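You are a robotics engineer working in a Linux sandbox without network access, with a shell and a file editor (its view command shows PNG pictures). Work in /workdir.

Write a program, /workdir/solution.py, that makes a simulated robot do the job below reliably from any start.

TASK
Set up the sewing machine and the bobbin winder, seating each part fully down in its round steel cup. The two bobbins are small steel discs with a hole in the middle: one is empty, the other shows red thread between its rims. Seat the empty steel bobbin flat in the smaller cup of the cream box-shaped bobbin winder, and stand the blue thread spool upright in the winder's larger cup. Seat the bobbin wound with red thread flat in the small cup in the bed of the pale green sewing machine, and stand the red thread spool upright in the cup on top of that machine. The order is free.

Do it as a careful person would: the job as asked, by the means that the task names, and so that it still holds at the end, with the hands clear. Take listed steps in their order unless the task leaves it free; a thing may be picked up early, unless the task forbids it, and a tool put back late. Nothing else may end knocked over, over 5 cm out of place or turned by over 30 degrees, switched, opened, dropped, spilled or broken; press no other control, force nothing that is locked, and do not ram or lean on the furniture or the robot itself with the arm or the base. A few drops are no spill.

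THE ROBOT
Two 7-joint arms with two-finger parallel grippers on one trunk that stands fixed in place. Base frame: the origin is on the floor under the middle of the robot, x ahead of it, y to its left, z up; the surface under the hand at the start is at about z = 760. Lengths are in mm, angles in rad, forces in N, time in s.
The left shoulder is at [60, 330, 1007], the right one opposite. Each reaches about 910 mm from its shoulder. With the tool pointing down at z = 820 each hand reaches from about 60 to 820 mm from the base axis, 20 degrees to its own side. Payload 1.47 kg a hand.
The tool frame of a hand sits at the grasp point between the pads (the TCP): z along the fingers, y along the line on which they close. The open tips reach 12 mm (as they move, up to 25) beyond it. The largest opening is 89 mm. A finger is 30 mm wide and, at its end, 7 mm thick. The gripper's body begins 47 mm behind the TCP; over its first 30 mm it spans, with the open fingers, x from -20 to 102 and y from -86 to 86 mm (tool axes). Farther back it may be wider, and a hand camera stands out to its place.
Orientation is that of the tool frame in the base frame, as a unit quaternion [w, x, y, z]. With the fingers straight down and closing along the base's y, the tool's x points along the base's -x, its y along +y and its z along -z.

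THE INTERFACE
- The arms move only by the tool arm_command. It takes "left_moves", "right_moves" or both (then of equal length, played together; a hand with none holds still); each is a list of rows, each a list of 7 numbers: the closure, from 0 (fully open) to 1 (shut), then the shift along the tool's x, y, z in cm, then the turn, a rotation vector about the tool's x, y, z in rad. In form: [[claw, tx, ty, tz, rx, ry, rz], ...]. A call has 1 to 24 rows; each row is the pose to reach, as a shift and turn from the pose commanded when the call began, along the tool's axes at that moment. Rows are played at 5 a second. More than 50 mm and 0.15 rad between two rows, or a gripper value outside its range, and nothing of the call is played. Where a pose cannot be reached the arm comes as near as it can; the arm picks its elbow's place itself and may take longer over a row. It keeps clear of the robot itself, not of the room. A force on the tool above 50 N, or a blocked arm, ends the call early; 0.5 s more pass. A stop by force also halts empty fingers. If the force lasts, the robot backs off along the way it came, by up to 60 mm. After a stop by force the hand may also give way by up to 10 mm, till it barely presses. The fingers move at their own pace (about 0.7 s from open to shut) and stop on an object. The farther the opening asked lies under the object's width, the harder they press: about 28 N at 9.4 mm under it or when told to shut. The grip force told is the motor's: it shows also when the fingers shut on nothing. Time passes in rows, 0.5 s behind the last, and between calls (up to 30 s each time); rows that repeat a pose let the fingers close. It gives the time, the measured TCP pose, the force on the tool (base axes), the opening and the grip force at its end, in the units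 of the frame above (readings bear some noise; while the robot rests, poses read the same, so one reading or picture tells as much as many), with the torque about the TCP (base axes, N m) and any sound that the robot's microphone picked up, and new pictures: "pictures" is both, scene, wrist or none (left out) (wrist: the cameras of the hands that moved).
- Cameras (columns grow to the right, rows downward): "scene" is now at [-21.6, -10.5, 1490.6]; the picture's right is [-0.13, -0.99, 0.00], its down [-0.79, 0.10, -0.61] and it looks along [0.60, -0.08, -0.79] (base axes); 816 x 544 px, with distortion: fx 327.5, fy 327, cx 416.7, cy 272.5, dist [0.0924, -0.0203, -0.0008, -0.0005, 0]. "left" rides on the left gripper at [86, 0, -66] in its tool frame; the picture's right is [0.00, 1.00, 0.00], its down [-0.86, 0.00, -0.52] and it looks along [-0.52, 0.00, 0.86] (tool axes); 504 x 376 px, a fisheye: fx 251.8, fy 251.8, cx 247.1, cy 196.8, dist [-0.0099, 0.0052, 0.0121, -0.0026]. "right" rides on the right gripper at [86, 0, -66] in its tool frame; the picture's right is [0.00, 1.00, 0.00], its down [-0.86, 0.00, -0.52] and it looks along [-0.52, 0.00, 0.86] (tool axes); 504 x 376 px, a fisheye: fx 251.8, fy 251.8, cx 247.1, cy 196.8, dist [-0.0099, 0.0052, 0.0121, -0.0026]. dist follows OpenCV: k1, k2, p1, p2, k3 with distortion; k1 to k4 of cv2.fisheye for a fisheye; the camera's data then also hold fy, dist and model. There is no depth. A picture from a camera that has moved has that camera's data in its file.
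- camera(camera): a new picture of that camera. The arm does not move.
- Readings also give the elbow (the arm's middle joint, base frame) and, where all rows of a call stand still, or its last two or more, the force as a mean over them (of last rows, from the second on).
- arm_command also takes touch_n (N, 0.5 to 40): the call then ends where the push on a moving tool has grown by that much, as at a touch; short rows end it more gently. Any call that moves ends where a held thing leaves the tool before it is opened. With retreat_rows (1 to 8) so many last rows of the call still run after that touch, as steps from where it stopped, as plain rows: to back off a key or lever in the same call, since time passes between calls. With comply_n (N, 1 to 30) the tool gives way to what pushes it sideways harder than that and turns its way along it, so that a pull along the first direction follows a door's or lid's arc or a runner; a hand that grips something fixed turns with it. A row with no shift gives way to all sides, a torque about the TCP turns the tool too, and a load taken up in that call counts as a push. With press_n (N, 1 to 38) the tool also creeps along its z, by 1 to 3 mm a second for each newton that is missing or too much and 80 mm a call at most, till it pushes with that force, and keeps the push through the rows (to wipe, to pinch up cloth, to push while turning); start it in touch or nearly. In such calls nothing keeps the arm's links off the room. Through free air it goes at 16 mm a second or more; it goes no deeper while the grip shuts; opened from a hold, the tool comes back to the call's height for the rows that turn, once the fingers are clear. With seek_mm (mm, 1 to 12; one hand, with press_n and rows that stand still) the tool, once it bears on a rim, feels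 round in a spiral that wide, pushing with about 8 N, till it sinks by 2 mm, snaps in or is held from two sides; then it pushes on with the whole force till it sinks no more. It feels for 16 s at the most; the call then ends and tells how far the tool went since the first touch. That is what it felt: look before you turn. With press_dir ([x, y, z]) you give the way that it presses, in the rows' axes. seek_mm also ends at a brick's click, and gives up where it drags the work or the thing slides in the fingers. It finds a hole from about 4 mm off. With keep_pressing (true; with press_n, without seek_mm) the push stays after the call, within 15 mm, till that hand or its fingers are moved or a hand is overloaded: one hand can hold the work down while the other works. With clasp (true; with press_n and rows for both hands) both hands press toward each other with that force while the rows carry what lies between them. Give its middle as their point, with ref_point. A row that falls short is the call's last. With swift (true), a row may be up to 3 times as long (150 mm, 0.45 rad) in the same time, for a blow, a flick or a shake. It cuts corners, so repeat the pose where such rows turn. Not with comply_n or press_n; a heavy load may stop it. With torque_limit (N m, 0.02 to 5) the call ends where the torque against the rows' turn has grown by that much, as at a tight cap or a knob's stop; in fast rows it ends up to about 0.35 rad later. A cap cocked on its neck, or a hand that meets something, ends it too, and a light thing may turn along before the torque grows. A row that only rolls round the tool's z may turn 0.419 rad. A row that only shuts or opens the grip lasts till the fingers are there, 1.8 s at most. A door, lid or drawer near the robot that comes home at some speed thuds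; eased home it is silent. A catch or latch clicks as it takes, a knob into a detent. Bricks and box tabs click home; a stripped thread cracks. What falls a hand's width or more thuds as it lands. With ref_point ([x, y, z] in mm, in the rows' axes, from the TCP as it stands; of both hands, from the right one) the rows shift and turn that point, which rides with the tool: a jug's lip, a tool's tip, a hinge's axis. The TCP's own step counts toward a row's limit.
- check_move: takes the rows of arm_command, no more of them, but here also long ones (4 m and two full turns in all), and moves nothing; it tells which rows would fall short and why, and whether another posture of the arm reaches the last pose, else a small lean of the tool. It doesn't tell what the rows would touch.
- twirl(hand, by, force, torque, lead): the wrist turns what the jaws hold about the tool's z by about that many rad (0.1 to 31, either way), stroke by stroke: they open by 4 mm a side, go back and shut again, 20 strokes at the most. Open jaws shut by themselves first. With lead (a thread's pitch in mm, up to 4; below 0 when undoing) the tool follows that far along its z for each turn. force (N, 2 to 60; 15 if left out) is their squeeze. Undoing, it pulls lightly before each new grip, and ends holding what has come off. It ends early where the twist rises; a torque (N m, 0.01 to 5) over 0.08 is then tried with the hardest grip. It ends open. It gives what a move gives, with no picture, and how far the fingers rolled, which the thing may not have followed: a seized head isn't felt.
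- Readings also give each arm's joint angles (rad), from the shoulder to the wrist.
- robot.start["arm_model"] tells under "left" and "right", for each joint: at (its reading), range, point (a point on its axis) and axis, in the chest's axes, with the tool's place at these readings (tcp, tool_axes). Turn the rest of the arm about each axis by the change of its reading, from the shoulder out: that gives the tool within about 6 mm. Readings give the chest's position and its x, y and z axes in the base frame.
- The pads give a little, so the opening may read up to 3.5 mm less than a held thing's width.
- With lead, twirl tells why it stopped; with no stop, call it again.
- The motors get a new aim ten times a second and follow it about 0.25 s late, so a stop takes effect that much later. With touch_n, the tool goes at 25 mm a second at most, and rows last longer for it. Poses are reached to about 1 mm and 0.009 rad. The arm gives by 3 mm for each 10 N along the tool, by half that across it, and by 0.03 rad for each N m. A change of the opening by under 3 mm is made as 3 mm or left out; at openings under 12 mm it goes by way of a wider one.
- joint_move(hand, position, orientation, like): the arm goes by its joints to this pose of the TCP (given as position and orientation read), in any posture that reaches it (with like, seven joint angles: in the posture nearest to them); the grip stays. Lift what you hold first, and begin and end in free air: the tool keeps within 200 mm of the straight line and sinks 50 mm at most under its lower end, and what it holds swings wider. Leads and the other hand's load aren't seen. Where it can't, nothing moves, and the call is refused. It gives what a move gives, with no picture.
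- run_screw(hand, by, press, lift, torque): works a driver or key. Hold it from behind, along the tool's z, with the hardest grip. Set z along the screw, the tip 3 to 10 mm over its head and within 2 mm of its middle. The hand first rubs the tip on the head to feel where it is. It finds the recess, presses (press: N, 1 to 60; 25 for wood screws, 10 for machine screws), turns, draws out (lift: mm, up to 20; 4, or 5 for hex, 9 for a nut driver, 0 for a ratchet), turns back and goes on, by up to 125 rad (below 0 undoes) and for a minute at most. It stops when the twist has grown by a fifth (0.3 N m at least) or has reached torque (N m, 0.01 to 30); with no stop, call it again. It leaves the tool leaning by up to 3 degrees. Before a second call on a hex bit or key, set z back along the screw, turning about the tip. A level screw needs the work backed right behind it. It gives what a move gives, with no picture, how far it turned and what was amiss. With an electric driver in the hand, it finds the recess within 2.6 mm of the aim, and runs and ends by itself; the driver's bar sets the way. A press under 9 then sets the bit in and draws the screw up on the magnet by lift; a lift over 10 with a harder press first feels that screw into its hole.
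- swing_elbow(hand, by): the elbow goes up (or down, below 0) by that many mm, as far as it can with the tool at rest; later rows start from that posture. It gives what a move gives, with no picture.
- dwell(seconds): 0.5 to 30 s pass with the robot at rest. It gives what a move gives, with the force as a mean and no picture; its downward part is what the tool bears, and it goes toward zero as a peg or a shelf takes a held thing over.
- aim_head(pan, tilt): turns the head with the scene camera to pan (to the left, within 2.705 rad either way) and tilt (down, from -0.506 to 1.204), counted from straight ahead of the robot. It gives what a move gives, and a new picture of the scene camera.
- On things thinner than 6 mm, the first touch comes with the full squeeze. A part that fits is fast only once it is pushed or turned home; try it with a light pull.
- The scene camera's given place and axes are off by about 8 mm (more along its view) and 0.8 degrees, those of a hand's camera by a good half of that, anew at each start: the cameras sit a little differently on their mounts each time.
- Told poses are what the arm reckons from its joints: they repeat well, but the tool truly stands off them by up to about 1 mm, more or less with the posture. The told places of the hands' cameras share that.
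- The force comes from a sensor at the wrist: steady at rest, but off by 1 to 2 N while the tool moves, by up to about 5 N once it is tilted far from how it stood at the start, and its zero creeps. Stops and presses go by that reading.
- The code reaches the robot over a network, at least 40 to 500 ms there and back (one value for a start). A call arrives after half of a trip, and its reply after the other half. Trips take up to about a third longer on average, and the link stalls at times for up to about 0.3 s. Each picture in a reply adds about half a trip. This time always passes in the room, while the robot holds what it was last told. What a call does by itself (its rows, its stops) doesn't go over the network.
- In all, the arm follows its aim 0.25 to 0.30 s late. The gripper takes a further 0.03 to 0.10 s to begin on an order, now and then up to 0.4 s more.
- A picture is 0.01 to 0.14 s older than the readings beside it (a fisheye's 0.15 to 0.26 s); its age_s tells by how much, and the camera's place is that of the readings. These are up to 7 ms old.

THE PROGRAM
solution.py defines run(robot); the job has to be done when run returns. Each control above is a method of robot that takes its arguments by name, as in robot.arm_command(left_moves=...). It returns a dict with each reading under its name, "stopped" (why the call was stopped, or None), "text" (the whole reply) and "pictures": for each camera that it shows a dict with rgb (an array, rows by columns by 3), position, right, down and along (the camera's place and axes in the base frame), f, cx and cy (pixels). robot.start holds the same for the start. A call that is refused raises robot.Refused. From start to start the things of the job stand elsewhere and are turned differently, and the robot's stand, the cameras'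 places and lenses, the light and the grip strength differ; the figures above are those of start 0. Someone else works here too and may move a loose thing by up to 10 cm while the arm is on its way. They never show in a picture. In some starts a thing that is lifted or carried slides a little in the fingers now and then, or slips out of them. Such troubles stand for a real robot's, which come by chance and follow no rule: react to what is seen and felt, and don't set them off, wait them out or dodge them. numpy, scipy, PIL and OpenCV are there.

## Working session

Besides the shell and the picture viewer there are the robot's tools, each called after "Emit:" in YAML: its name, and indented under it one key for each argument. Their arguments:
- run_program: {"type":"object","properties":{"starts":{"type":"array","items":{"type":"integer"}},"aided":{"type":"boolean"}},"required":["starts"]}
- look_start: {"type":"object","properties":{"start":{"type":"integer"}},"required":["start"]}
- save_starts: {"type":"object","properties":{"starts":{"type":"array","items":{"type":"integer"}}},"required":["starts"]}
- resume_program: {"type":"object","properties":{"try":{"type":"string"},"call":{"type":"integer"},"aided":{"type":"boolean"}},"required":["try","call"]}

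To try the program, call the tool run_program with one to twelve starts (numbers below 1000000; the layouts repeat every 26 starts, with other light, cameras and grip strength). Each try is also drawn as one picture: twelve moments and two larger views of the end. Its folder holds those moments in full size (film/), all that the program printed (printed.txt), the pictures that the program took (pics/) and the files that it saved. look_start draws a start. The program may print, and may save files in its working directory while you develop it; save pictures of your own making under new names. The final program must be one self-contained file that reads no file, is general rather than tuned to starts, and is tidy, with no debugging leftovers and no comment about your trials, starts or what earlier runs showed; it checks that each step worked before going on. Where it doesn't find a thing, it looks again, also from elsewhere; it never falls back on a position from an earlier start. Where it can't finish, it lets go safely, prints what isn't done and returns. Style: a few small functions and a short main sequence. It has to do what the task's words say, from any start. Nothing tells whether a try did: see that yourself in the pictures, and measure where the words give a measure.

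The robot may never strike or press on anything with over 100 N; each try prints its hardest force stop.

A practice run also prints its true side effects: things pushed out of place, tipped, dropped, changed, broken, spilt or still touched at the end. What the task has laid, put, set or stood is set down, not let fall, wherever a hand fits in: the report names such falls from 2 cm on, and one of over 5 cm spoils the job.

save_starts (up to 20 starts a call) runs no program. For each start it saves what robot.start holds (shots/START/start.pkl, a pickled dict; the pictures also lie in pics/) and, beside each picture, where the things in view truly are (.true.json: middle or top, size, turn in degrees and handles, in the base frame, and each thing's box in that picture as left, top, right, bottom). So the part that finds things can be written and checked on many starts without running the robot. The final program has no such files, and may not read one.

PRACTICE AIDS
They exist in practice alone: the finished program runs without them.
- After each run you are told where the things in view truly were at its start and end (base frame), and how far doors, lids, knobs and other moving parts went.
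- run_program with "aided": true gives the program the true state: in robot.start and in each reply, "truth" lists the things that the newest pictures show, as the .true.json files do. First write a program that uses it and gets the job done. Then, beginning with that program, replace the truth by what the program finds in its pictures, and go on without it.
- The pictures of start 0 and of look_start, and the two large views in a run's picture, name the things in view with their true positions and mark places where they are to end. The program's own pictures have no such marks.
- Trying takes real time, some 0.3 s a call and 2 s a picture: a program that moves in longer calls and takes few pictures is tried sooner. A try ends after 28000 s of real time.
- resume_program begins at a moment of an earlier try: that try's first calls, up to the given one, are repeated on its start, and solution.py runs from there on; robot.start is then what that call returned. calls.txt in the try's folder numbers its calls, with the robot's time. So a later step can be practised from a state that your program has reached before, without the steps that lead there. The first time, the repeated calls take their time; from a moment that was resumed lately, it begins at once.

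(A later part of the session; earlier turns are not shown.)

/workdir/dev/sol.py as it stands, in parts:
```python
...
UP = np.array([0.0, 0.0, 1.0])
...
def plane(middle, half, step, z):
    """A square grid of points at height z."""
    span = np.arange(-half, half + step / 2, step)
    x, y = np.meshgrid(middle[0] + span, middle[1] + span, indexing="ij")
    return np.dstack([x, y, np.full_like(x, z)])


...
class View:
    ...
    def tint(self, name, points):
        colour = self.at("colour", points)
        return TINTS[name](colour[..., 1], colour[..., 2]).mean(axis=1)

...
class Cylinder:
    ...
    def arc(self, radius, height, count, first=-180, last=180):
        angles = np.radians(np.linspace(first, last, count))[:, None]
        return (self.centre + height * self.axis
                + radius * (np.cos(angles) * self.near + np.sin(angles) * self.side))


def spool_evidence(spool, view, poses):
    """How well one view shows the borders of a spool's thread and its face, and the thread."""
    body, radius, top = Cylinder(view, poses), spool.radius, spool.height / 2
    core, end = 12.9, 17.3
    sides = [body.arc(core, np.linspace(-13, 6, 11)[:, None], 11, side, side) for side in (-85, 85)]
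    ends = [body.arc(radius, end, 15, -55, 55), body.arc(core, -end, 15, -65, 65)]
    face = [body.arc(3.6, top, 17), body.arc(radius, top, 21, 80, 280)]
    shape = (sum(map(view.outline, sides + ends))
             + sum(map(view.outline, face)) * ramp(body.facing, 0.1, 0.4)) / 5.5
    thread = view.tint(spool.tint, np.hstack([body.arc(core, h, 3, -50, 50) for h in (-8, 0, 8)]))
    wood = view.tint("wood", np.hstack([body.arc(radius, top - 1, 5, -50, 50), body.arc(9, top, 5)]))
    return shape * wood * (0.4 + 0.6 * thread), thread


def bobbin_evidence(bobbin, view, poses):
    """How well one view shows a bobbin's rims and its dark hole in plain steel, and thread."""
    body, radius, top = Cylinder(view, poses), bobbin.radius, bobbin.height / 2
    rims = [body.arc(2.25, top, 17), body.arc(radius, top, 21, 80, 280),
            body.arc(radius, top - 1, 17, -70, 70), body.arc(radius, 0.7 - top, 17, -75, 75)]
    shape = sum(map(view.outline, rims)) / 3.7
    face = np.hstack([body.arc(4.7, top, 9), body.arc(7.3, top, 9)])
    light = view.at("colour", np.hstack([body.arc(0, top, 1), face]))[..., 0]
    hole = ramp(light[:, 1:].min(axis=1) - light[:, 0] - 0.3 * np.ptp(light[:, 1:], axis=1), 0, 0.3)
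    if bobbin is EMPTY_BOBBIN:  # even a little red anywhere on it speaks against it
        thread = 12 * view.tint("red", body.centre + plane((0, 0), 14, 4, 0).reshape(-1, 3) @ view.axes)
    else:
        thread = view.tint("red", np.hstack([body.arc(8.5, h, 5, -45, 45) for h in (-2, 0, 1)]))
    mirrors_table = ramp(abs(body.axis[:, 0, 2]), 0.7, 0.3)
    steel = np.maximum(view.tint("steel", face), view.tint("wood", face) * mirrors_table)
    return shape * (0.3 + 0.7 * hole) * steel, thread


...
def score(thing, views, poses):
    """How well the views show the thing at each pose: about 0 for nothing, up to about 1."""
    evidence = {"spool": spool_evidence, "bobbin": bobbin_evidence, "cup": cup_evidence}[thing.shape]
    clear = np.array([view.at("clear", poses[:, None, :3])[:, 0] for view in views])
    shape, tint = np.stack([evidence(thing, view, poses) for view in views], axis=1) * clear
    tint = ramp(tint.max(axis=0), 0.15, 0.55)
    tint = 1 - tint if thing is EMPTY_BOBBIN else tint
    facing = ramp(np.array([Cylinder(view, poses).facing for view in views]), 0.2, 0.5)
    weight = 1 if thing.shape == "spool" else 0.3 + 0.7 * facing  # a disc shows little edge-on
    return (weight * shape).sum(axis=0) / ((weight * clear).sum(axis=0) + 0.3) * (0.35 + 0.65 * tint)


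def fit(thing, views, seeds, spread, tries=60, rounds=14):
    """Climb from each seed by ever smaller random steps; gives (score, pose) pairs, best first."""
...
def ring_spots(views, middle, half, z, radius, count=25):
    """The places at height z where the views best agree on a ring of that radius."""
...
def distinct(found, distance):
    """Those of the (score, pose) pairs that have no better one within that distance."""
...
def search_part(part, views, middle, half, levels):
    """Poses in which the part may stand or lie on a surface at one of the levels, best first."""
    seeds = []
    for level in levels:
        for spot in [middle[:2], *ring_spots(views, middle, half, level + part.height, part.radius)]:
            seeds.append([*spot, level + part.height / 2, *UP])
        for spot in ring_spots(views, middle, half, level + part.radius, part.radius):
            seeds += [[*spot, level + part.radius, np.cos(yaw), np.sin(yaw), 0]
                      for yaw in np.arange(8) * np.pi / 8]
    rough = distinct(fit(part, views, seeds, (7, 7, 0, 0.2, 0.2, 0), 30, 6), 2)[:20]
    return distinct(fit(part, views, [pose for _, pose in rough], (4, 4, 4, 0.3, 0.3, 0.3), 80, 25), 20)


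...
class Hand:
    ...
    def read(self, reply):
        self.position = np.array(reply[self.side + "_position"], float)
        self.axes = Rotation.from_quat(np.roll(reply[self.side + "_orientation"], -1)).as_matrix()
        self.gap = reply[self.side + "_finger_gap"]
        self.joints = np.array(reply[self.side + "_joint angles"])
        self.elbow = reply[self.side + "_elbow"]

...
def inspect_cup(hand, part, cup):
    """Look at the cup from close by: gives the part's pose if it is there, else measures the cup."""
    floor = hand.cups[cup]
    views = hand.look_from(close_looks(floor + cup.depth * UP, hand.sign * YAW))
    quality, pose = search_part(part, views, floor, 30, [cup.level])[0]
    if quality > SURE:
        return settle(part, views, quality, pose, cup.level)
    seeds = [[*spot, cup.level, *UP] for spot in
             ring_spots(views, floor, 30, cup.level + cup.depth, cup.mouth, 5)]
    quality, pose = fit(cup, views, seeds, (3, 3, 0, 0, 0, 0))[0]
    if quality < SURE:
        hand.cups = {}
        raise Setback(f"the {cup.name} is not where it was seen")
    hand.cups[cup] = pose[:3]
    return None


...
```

```bash
cd /workdir && python3 - <<'E'
s=open('dev/sol.py').read()
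def rep(a,b):
    global s
    assert s.count(a)==1,a
    s=s.replace(a,b)
rep('''    wood = view.tint("wood", np.hstack([body.arc(radius, top - 1, 5, -50, 50), body.arc(9, top, 5)]))
    return shape * wood * (0.4 + 0.6 * thread), thread''','''    flange = np.hstack([body.arc(radius, top - 1, 5, -50, 50), body.arc(9, top, 5)])
    return shape * view.tint("wood", flange) * (0.4 + 0.6 * thread), thread''')
rep('''        thread = 12 * view.tint("red", body.centre + plane((0, 0), 14, 4, 0).reshape(-1, 3) @ view.axes)
''','''        all_over = body.centre + plane((0, 0), 14, 4, 0).reshape(-1, 3) @ view.axes
        thread = 12 * view.tint("red", all_over)
''')
rep('''    evidence = {"spool": spool_evidence, "bobbin": bobbin_evidence, "cup": cup_evidence}[thing.shape]
''','''    evidence = dict(spool=spool_evidence, bobbin=bobbin_evidence, cup=cup_evidence)[thing.shape]
''')
rep('''    return (weight * shape).sum(axis=0) / ((weight * clear).sum(axis=0) + 0.3) * (0.35 + 0.65 * tint)
''','''    shape = (weight * shape).sum(axis=0) / ((weight * clear).sum(axis=0) + 0.3)
    return shape * (0.35 + 0.65 * tint)
''')
rep('''        for spot in [middle[:2], *ring_spots(views, middle, half, level + part.height, part.radius)]:
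            seeds.append([*spot, level + part.height / 2, *UP])
''','''        tops = ring_spots(views, middle, half, level + part.height, part.radius)
        seeds += [[*spot, level + part.height / 2, *UP] for spot in [middle[:2], *tops]]
''')
rep('''    return distinct(fit(part, views, [pose for _, pose in rough], (4, 4, 4, 0.3, 0.3, 0.3), 80, 25), 20)
''','''    fine = fit(part, views, [pose for _, pose in rough], (4, 4, 4, 0.3, 0.3, 0.3), 80, 25)
    return distinct(fine, 20)
''')
rep('''"""Look at the cup from close by: gives the part's pose if it is there, else measures the cup."""''','''"""Look closely at the cup: gives the part's pose if it is there, else measures the cup."""''')
open('dev/sol.py','w').write(s)
E
awk 'length>100' dev/sol.py; cp dev/sol.py dev/sol_v5.py; cp dev/sol.py solution.py; python3 -c "import solution; print('ok')"
```

```text
ok
```

Emit:
run_program:
  starts: [110,111,112,113,114,123]

```text
start 110: the program ran to its end; ended at 698 s after 372 calls; force stops 0; side effects: none; picture: runs/032_start110/film.png
truly, at the start (base frame, mm): bare steel bobbin middle [438.0, 262.0, 766.0], turned -55.0 degrees; bobbin winder's chuck top [555.0, 140.0, 804.0], turned -90.0 degrees; blue thread spool middle [388.0, 411.0, 781.0], turned -167.0 degrees; bobbin winder's spool cup top [555.0, 60.0, 803.0], turned -90.0 degrees; red bobbin middle [378.0, -110.0, 766.0], turned 52.0 degrees; sewing machine's bobbin cup top [514.0, -240.0, 813.0], turned -90.0 degrees; red thread spool middle [287.0, -92.0, 781.0], turned 105.0 degrees; sewing machine's spool cup top [576.0, -290.0, 1028.0], turned -90.0 degrees; button press lever middle [579.0, 348.0, 1082.0], turned to 0.0 degrees (shut 0.0, open 66.0); sewing machine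 sew key middle [536.0, -148.0, 925.0], slid to -0.0 (shut 0.0, open 2.0); sewing machine foot lifter middle [576.0, -103.0, 943.0], turned to 40.0 degrees (shut 0.0, open 40.0)
truly, at the end (base frame, mm): bare steel bobbin middle [555.0, 140.0, 810.0], turned -59.0 degrees; bobbin winder's chuck top [555.0, 140.0, 804.0], turned -90.0 degrees; blue thread spool middle [555.0, 60.0, 824.0], turned -169.0 degrees; bobbin winder's spool cup top [555.0, 60.0, 803.0], turned -90.0 degrees; red bobbin middle [513.0, -241.0, 819.0], turned 57.0 degrees; sewing machine's bobbin cup top [514.0, -240.0, 813.0], turned -90.0 degrees; red thread spool middle [576.0, -291.0, 1049.0], turned 13.0 degrees; sewing machine's spool cup top [576.0, -290.0, 1028.0], turned -90.0 degrees; button press lever middle [579.0, 348.0, 1082.0], turned to 0.0 degrees (shut 0.0, open 66.0); sewing machine hand wheel middle [576.0, -486.0, 970.0], turned to 0.0 degrees (shut 0.0, open 180.0); sewing machine sew key middle [536.0, -148.0, 925.0], slid to -0.0 (shut 0.0, open 2.0); sewing machine middle [576.0, -280.0, 899.0], turned -90.0 degrees; sewing machine switch middle [518.0, -420.0, 850.0], turned to -7.0 degrees (shut -7.0, open 7.0); button press ram middle [651.0, 379.0, 937.0], slid to 0.0 (shut 0.0, open 76.0); sewing machine foot lifter middle [576.0, -103.0, 943.0], turned to 40.0 degrees (shut 0.0, open 40.0)
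truly, parts that move: button press lever turns from 0 (shut) to 66 (open) degrees: 0 at the start, 0 to 0 on the way, 0 at the end; sewing machine sew key slides from 0 (shut) to 2 (open) mm: -0 at the start, -0 to -0 on the way, -0 at the end; sewing machine foot lifter turns from 0 (shut) to 40 (open) degrees: 40 at the start, 40 to 40 on the way, 40 at the end; button press ram slides from 0 (shut) to 76 (open) mm: 0 at the start, 0 to 0 on the way, 0 at the end; sewing machine hand wheel turns from 0 (shut) to 180 (open) degrees: -0 at the start, -0 to -0 on the way, 0 at the end; sewing machine switch turns from -7 (shut) to 7 (open) degrees: -7 at the start, -7 to -7 on the way, -7 at the end; bobbin winder spindle turns from 0 (shut) to 90 (open) degrees: -0 at the start, -0 to -0 on the way, -0 at the end; bobbin winder switch turns from -7 (shut) to 7 (open) degrees: -7 at the start, -7 to -7 on the way, -7 at the end
red thread spool: it slipped out of the fingers
All four parts are seated.

start 111: the program ran to its end; ended at 559 s after 291 calls; force stops 0; side effects: none; picture: runs/032_start111/film.png
truly, at the start (base frame, mm): bare steel bobbin middle [454.0, 234.0, 766.0], turned 112.0 degrees; bobbin winder's chuck top [605.0, 140.0, 804.0], turned -90.0 degrees; blue thread spool middle [384.0, 340.0, 781.0], turned -16.0 degrees; bobbin winder's spool cup top [605.0, 60.0, 803.0], turned -90.0 degrees; red bobbin middle [436.0, -131.0, 766.0], turned -76.0 degrees; sewing machine's bobbin cup top [564.0, -240.0, 813.0], turned -90.0 degrees; red thread spool middle [480.0, -200.0, 781.0], turned -59.0 degrees; sewing machine's spool cup top [626.0, -290.0, 1028.0], turned -90.0 degrees; button press lever middle [629.0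, 348.0, 1082.0], turned to 0.0 degrees (shut 0.0, open 66.0); sewing machine sew key middle [586.0, -148.0, 925.0], slid to -0.0 (shut 0.0, open 2.0)
truly, at the end (base frame, mm): bare steel bobbin middle [604.0, 140.0, 810.0], turned 119.0 degrees; bobbin winder's chuck top [605.0, 140.0, 804.0], turned -90.0 degrees; blue thread spool middle [604.0, 60.0, 824.0], turned -14.0 degrees; bobbin winder's spool cup top [605.0, 60.0, 803.0], turned -90.0 degrees; red bobbin middle [565.0, -240.0, 819.0], turned -78.0 degrees; sewing machine's bobbin cup top [564.0, -240.0, 813.0], turned -90.0 degrees; red thread spool middle [626.0, -290.0, 1049.0], turned -58.0 degrees; sewing machine's spool cup top [626.0, -290.0, 1028.0], turned -90.0 degrees; button press lever middle [629.0, 348.0, 1082.0], turned to 0.0 degrees (shut 0.0, open 66.0); sewing machine hand wheel middle [626.0, -486.0, 970.0], turned to 0.0 degrees (shut 0.0, open 180.0); sewing machine sew key middle [586.0, -148.0, 925.0], slid to -0.0 (shut 0.0, open 2.0); sewing machine switch middle [568.0, -420.0, 850.0], turned to -7.0 degrees (shut -7.0, open 7.0); sewing machine middle [626.0, -280.0, 899.0], turned -90.0 degrees
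truly, parts that move: button press lever turns from 0 (shut) to 66 (open) degrees: 0 at the start, 0 to 0 on the way, 0 at the end; sewing machine sew key slides from 0 (shut) to 2 (open) mm: -0 at the start, -0 to -0 on the way, -0 at the end; sewing machine hand wheel turns from 0 (shut) to 180 (open) degrees: -0 at the start, -0 to -0 on the way, 0 at the end; sewing machine switch turns from -7 (shut) to 7 (open) degrees: -7 at the start, -7 to -7 on the way, -7 at the end; bobbin winder spindle turns from 0 (shut) to 90 (open) degrees: -0 at the start, -0 to -0 on the way, 0 at the end; bobbin winder switch turns from -7 (shut) to 7 (open) degrees: -7 at the start, -7 to -7 on the way, -7 at the end; button press ram slides from 0 (shut) to 76 (open) mm: 0 at the start, 0 to 0 on the way, 0 at the end; sewing machine foot lifter turns from 0 (shut) to 40 (open) degrees: 40 at the start, 40 to 40 on the way, 40 at the end
All four parts are seated.

start 112: the program ran to its end; ended at 955 s after 534 calls; force stops 0; side effects: none; picture: runs/032_start112/film.png
truly, at the start (base frame, mm): bare steel bobbin middle [507.0, 132.0, 766.0], turned -110.0 degrees; bobbin winder's chuck top [655.0, 140.0, 804.0], turned -90.0 degrees; blue thread spool middle [477.0, 449.0, 781.0], turned 25.0 degrees; bobbin winder's spool cup top [655.0, 60.0, 803.0], turned -90.0 degrees; red bobbin middle [485.0, -125.0, 766.0], turned -10.0 degrees; sewing machine's bobbin cup top [614.0, -240.0, 813.0], turned -90.0 degrees; red thread spool middle [535.0, -64.0, 781.0], turned -25.0 degrees; sewing machine's spool cup top [676.0, -290.0, 1028.0], turned -90.0 degrees; sewing machine sew key middle [636.0, -148.0, 925.0], slid to -0.0 (shut 0.0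, open 2.0); button press lever middle [679.0, 348.0, 1082.0], turned to 0.0 degrees (shut 0.0, open 66.0); sewing machine foot lifter middle [676.0, -103.0, 943.0], turned to 40.0 degrees (shut 0.0, open 40.0)
truly, at the end (base frame, mm): bare steel bobbin middle [656.0, 140.0, 810.0], turned -100.0 degrees; bobbin winder's chuck top [655.0, 140.0, 804.0], turned -90.0 degrees; blue thread spool middle [654.0, 60.0, 824.0], turned 27.0 degrees; bobbin winder's spool cup top [655.0, 60.0, 803.0], turned -90.0 degrees; red bobbin middle [615.0, -239.0, 819.0], turned -26.0 degrees; sewing machine's bobbin cup top [614.0, -240.0, 813.0], turned -90.0 degrees; red thread spool middle [677.0, -289.0, 1049.0], turned 103.0 degrees; sewing machine's spool cup top [676.0, -290.0, 1028.0], turned -90.0 degrees; button press lever middle [679.0, 348.0, 1082.0], turned to 0.0 degrees (shut 0.0, open 66.0); sewing machine hand wheel middle [676.0, -486.0, 970.0], turned to -0.0 degrees (shut 0.0, open 180.0); sewing machine sew key middle [636.0, -148.0, 925.0], slid to -0.0 (shut 0.0, open 2.0)
truly, parts that move: sewing machine sew key slides from 0 (shut) to 2 (open) mm: -0 at the start, -0 to -0 on the way, -0 at the end; button press lever turns from 0 (shut) to 66 (open) degrees: 0 at the start, 0 to 0 on the way, 0 at the end; sewing machine foot lifter turns from 0 (shut) to 40 (open) degrees: 40 at the start, 40 to 40 on the way, 40 at the end; sewing machine hand wheel turns from 0 (shut) to 180 (open) degrees: -0 at the start, -0 to -0 on the way, -0 at the end; bobbin winder switch turns from -7 (shut) to 7 (open) degrees: -7 at the start, -7 to -7 on the way, -7 at the end; bobbin winder spindle turns from 0 (shut) to 90 (open) degrees: -0 at the start, -0 to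 -0 on the way, 0 at the end; button press ram slides from 0 (shut) to 76 (open) mm: 0 at the start, 0 to 0 on the way, 0 at the end; sewing machine needle bar slides from 0 (shut) to 15 (open) mm: 0.3 at the start, 0.3 to 0.3 on the way, 0.3 at the end
red thread spool: it slipped out of the fingers
red thread spool: it slipped out of the fingers
red thread spool: it slipped out of the fingers
red thread spool: it slipped out of the fingers
All four parts are seated.

start 113: the program ran to its end; ended at 662 s after 327 calls; force stops 0; side effects: none; picture: runs/032_start113/film.png
truly, at the start (base frame, mm): bare steel bobbin middle [458.0, 174.0, 766.0], turned 154.0 degrees; bobbin winder's chuck top [605.0, 140.0, 804.0], turned -90.0 degrees; blue thread spool middle [482.0, 481.0, 781.0], turned 121.0 degrees; bobbin winder's spool cup top [605.0, 60.0, 803.0], turned -90.0 degrees; red bobbin middle [421.0, -138.0, 766.0], turned 45.0 degrees; sewing machine's bobbin cup top [564.0, -240.0, 813.0], turned -90.0 degrees; red thread spool middle [349.0, -105.0, 781.0], turned 72.0 degrees; sewing machine's spool cup top [626.0, -290.0, 1028.0], turned -90.0 degrees; button press lever middle [629.0, 348.0, 1082.0], turned to 0.0 degrees (shut 0.0, open 66.0)
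truly, at the end (base frame, mm): bare steel bobbin middle [605.0, 140.0, 810.0], turned 159.0 degrees; bobbin winder's chuck top [605.0, 140.0, 804.0], turned -90.0 degrees; blue thread spool middle [605.0, 59.0, 824.0], turned 123.0 degrees; bobbin winder's spool cup top [605.0, 60.0, 803.0], turned -90.0 degrees; red bobbin middle [564.0, -240.0, 819.0], turned 49.0 degrees; sewing machine's bobbin cup top [564.0, -240.0, 813.0], turned -90.0 degrees; red thread spool middle [625.0, -290.0, 1049.0], turned 71.0 degrees; sewing machine's spool cup top [626.0, -290.0, 1028.0], turned -90.0 degrees; button press lever middle [629.0, 348.0, 1082.0], turned to 0.0 degrees (shut 0.0, open 66.0); sewing machine hand wheel middle [626.0, -486.0, 970.0], turned to -0.0 degrees (shut 0.0, open 180.0); sewing machine sew key middle [586.0, -148.0, 925.0], slid to -0.0 (shut 0.0, open 2.0); sewing machine switch middle [568.0, -420.0, 850.0], turned to -7.0 degrees (shut -7.0, open 7.0); sewing machine middle [626.0, -280.0, 899.0], turned -90.0 degrees
truly, parts that move: button press lever turns from 0 (shut) to 66 (open) degrees: 0 at the start, 0 to 0 on the way, 0 at the end; sewing machine hand wheel turns from 0 (shut) to 180 (open) degrees: -0 at the start, -0 to -0 on the way, -0 at the end; sewing machine sew key slides from 0 (shut) to 2 (open) mm: -0 at the start, -0 to -0 on the way, -0 at the end; sewing machine switch turns from -7 (shut) to 7 (open) degrees: -7 at the start, -7 to -7 on the way, -7 at the end; bobbin winder spindle turns from 0 (shut) to 90 (open) degrees: -0 at the start, -0 to -0 on the way, 0 at the end; bobbin winder switch turns from -7 (shut) to 7 (open) degrees: -7 at the start, -7 to -7 on the way, -7 at the end; button press ram slides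 from 0 (shut) to 76 (open) mm: 0 at the start, 0 to 0 on the way, 0 at the end; sewing machine foot lifter turns from 0 (shut) to 40 (open) degrees: 40 at the start, 40 to 40 on the way, 40 at the end
red bobbin: it is no longer where it was seen
All four parts are seated.

start 114: the program ran to its end; ended at 508 s after 295 calls; force stops 0; side effects: none; picture: runs/032_start114/film.png
truly, at the start (base frame, mm): bare steel bobbin middle [497.0, 190.0, 766.0], turned -146.0 degrees; bobbin winder's chuck top [605.0, 190.0, 804.0], turned -90.0 degrees; blue thread spool middle [368.0, 359.0, 781.0], turned -176.0 degrees; bobbin winder's spool cup top [605.0, 110.0, 803.0], turned -90.0 degrees; red bobbin middle [450.0, -181.0, 766.0], turned 142.0 degrees; sewing machine's bobbin cup top [564.0, -190.0, 813.0], turned -90.0 degrees; red thread spool middle [441.0, -58.0, 781.0], turned 0.0 degrees; sewing machine's spool cup top [626.0, -240.0, 1028.0], turned -90.0 degrees
truly, at the end (base frame, mm): bare steel bobbin middle [606.0, 190.0, 810.0], turned -148.0 degrees; bobbin winder's chuck top [605.0, 190.0, 804.0], turned -90.0 degrees; blue thread spool middle [605.0, 110.0, 824.0], turned 174.0 degrees; bobbin winder's spool cup top [605.0, 110.0, 803.0], turned -90.0 degrees; red bobbin middle [564.0, -190.0, 819.0], turned 148.0 degrees; sewing machine's bobbin cup top [564.0, -190.0, 813.0], turned -90.0 degrees; red thread spool middle [625.0, -240.0, 1049.0], turned 6.0 degrees; sewing machine's spool cup top [626.0, -240.0, 1028.0], turned -90.0 degrees; button press lever middle [629.0, 398.0, 1082.0], turned to 0.0 degrees (shut 0.0, open 66.0); sewing machine hand wheel middle [626.0, -436.0, 970.0], turned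 to -0.0 degrees (shut 0.0, open 180.0); sewing machine switch middle [568.0, -370.0, 850.0], turned to -7.0 degrees (shut -7.0, open 7.0); sewing machine sew key middle [586.0, -98.0, 925.0], slid to -0.0 (shut 0.0, open 2.0); sewing machine middle [626.0, -230.0, 899.0], turned -90.0 degrees
truly, parts that move: button press lever turns from 0 (shut) to 66 (open) degrees: 0 at the start, 0 to 0 on the way, 0 at the end; sewing machine hand wheel turns from 0 (shut) to 180 (open) degrees: -0 at the start, -0 to -0 on the way, -0 at the end; sewing machine switch turns from -7 (shut) to 7 (open) degrees: -7 at the start, -7 to -7 on the way, -7 at the end; sewing machine sew key slides from 0 (shut) to 2 (open) mm: -0 at the start, -0 to -0 on the way, -0 at the end; bobbin winder switch turns from -7 (shut) to 7 (open) degrees: -7 at the start, -7 to -7 on the way, -7 at the end; bobbin winder spindle turns from 0 (shut) to 90 (open) degrees: -0 at the start, -0.2 to -0 on the way, -0.2 at the end; button press ram slides from 0 (shut) to 76 (open) mm: 0 at the start, 0 to 0 on the way, 0 at the end; sewing machine foot lifter turns from 0 (shut) to 40 (open) degrees: 40 at the start, 40 to 40 on the way, 40 at the end
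All four parts are seated.

start 123: the program ran to its end; ended at 707 s after 340 calls; force stops 0; side effects: none; picture: runs/032_start123/film.png
truly, at the start (base frame, mm): bare steel bobbin middle [405.0, 186.0, 766.0], turned -63.0 degrees; bobbin winder's chuck top [555.0, 90.0, 804.0], turned -90.0 degrees; blue thread spool middle [383.0, 72.0, 781.0], turned 54.0 degrees; bobbin winder's spool cup top [555.0, 10.0, 803.0], turned -90.0 degrees; red bobbin middle [363.0, -254.0, 766.0], turned -83.0 degrees; sewing machine's bobbin cup top [514.0, -290.0, 813.0], turned -90.0 degrees; red thread spool middle [274.0, -486.0, 781.0], turned 87.0 degrees; sewing machine's spool cup top [576.0, -340.0, 1028.0], turned -90.0 degrees; button press lever middle [579.0, 298.0, 1082.0], turned to 0.0 degrees (shut 0.0, open 66.0); sewing machine foot lifter middle [576.0, -153.0, 943.0], turned to 40.0 degrees (shut 0.0, open 40.0); sewing machine sew key middle [536.0, -198.0, 925.0], slid to -0.0 (shut 0.0, open 2.0); bobbin winder spindle middle [555.0, 90.0, 804.0], turned to -0.0 degrees (shut 0.0, open 90.0)
truly, at the end (base frame, mm): bare steel bobbin middle [555.0, 89.0, 810.0], turned -55.0 degrees; bobbin winder's chuck top [555.0, 90.0, 804.0], turned -90.0 degrees; blue thread spool middle [556.0, 10.0, 824.0], turned 54.0 degrees; bobbin winder's spool cup top [555.0, 10.0, 803.0], turned -90.0 degrees; red bobbin middle [514.0, -291.0, 819.0], turned -78.0 degrees; sewing machine's bobbin cup top [514.0, -290.0, 813.0], turned -90.0 degrees; red thread spool middle [575.0, -340.0, 1049.0], turned 137.0 degrees; sewing machine's spool cup top [576.0, -340.0, 1028.0], turned -90.0 degrees; button press lever middle [579.0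, 298.0, 1082.0], turned to 0.0 degrees (shut 0.0, open 66.0); sewing machine sew key middle [536.0, -198.0, 925.0], slid to -0.0 (shut 0.0, open 2.0); sewing machine hand wheel middle [576.0, -536.0, 970.0], turned to -0.0 degrees (shut 0.0, open 180.0); sewing machine foot lifter middle [576.0, -153.0, 943.0], turned to 40.0 degrees (shut 0.0, open 40.0); sewing machine middle [576.0, -330.0, 899.0], turned -90.0 degrees; button press ram middle [651.0, 329.0, 937.0], slid to 0.0 (shut 0.0, open 76.0); sewing machine needle bar middle [564.0, -198.0, 880.0], slid to 0.3 (shut 0.0, open 15.0); sewing machine switch middle [518.0, -470.0, 850.0], turned to -7.0 degrees (shut -7.0, open 7.0)
truly, parts that move: button press lever turns from 0 (shut) to 66 (open) degrees: 0 at the start, 0 to 0 on the way, 0 at the end; sewing machine foot lifter turns from 0 (shut) to 40 (open) degrees: 40 at the start, 40 to 40 on the way, 40 at the end; sewing machine sew key slides from 0 (shut) to 2 (open) mm: -0 at the start, -0 to -0 on the way, -0 at the end; bobbin winder spindle turns from 0 (shut) to 90 (open) degrees: -0 at the start, -0 to -0 on the way, 0 at the end; button press ram slides from 0 (shut) to 76 (open) mm: 0 at the start, 0 to 0 on the way, 0 at the end; sewing machine hand wheel turns from 0 (shut) to 180 (open) degrees: -0 at the start, -0 to -0 on the way, -0 at the end; sewing machine needle bar slides from 0 (shut) to 15 (open) mm: 0.3 at the start, 0.3 to 0.3 on the way, 0.3 at the end; sewing machine switch turns from -7 (shut) to 7 (open) degrees: -7 at the start, -7 to -7 on the way, -7 at the end
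red bobbin: it is no longer where it was seen
All four parts are seated.
```

```bash
cd /workdir; grep -v "arm_command$\|camera$\|check_move$" runs/032_start112/calls.txt | cut -c1-250 | head -20; ls runs/032_start112/pics | sed 's/_.*//' | uniq | tr '\n' ' ' | head -c 1500; echo; grep -h "left the tool" runs/0*/dev.txt | cut -c1-170 | head -60
```

```text
518 928.1 s joint_move
000 001 002 009 012 014 017 019 021 024 026 028 033 035 042 045 047 050 052 054 057 062 064 070 088 090 099 101 104 106 108 111 113 115 117 120 124 126 133 135 137 140 142 144 146 151 153 158 168 171 177 179 182 184 186 188 190 195 197 202 212 214 221 223 225 227 230 232 234 239 241 246 255 257 263 266 268 270 272 274 276 281 283 288 301 303 310 312 314 316 318 320 322 327 329 334 341 343 350 352 354 356 358 360 362 367 369 374 387 389 395 397 399 401 403 406 408 412 414 419 434 436 443 445 451 453 455 457 459 461 463 468 470 475 489 492 498 500 506 508 510 512 514 516 518 523 525 530 544 546 553 555 561 563 570 572 579 581 
  insert SETBACK stopped in row 5 (left hand): the held thing left the tool; the comman
  insert SETBACK stopped in row 4 (right hand): the held thing left the tool; the comma
  insert SETBACK stopped in row 7 (right hand): the held thing left the tool; the comma
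  STOP call 350 stopped in row 5 (left hand): the held thing left the tool; the commanded pose is now the measured one [474.9, 139.3, 833.2] [-0.4, 0.0, -0.1]
  insert SETBACK stopped in row 5 (left hand): the held thing left the tool; the comman
  STOP call 142 stopped in row 3 (left hand): the held thing left the tool; the commanded pose is now the  [342.9, 157.0, 832.7] [0.3, 0.7, 0.5]
  STOP call 177 stopped in row 5 (right hand): the held thing left the tool; the commanded pose is now the [334.7, -159.8, 831.8] [0.0, 0.5, -0.1]
  STOP call 361 stopped in row 8 (right hand): the held thing left the tool; the commanded pose is now the [480.9, -289.8, 1103.0] [0.5, 0.5, -0.4]
  STOP call 436 stopped in row 4 (left hand): the held thing left the tool; the commanded pose is now the  [426.3, 139.4, 832.9] [-0.4, 0.1, 0.9]
  STOP call 187 stopped in row 4 (right hand): the held thing left the tool; the commanded pose is now the [399.9, -113.1, 848.8] [-0.5, 0.0, 0.1]
  STOP call 295 stopped in row 8 (left hand): the held thing left the tool; the commanded pose is now the  [425.4, 289.5, 826.4] [-0.3, 0.1, 0.3]
  STOP call 146 stopped in row 4 (right hand): the held thing left the tool; the commanded pose is now the [429.6, -100.7, 845.9] [-0.7, -0.7, 0.1]
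  STOP call 121 stopped in row 12 (right hand): the held thing left the tool; the commanded pose is now th [334.8, -187.9, 889.6] [0.2, 0.9, 0.0]
  STOP call 188 stopped in row 7 (left hand): the held thing left the tool; the commanded pose is now the  [384.1, 249.6, 839.3] [0.3, -0.2, -0.5]
  STOP call 227 stopped in row 18 (left hand): the held thing left the tool; the commanded pose is now the [375.1, 229.9, 839.9] [0.2, -0.3, -0.6]
  STOP call 344 stopped in row 4 (left hand): the held thing left the tool; the commanded pose is now the  [414.4, 184.5, 845.3] [0.0, 0.2, 0.6]
  STOP call 161 stopped in row 7 (left hand): the held thing left the tool; the commanded pose is now the  [399.4, 252.0, 868.4] [0.2, 0.0, -0.5]
  STOP call 197 stopped in row 6 (right hand): the held thing left the tool; the commanded pose is now the [415.7, -233.0, 900.0] [0.2, 0.0, 0.3]
  STOP call 346 stopped in row 3 (left hand): the held thing left the tool; the commanded pose is now the  [374.4, 144.7, 845.7] [-0.2, -0.5, -0.5]
  STOP call 56 stopped in row 10 (left hand): the held thing left the tool; the commanded pose is now the [424.8, 260.5, 900.5] [-0.5, 0.0, 0.9]
  STOP call 115 stopped in row 3 (right hand): the held thing left the tool; the commanded pose is now the [473.5, -165.2, 898.8] [-0.4, -1.1, -0.3]
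  STOP call 290 stopped in row 8 (right hand): the held thing left the tool; the commanded pose is now the [383.3, -170.3, 840.2] [-0.6, 0.2, 0.2]
  STOP call 373 stopped in row 6 (right hand): the held thing left the tool; the commanded pose is now the [510.7, -340.0, 1049.4] [-0.3, -0.6, -0.1]
  STOP call 325 stopped in row 3 (left hand): the held thing left the tool; the commanded pose is now the  [477.5, 141.8, 829.7] [0.1, -0.5, 0.9]
```

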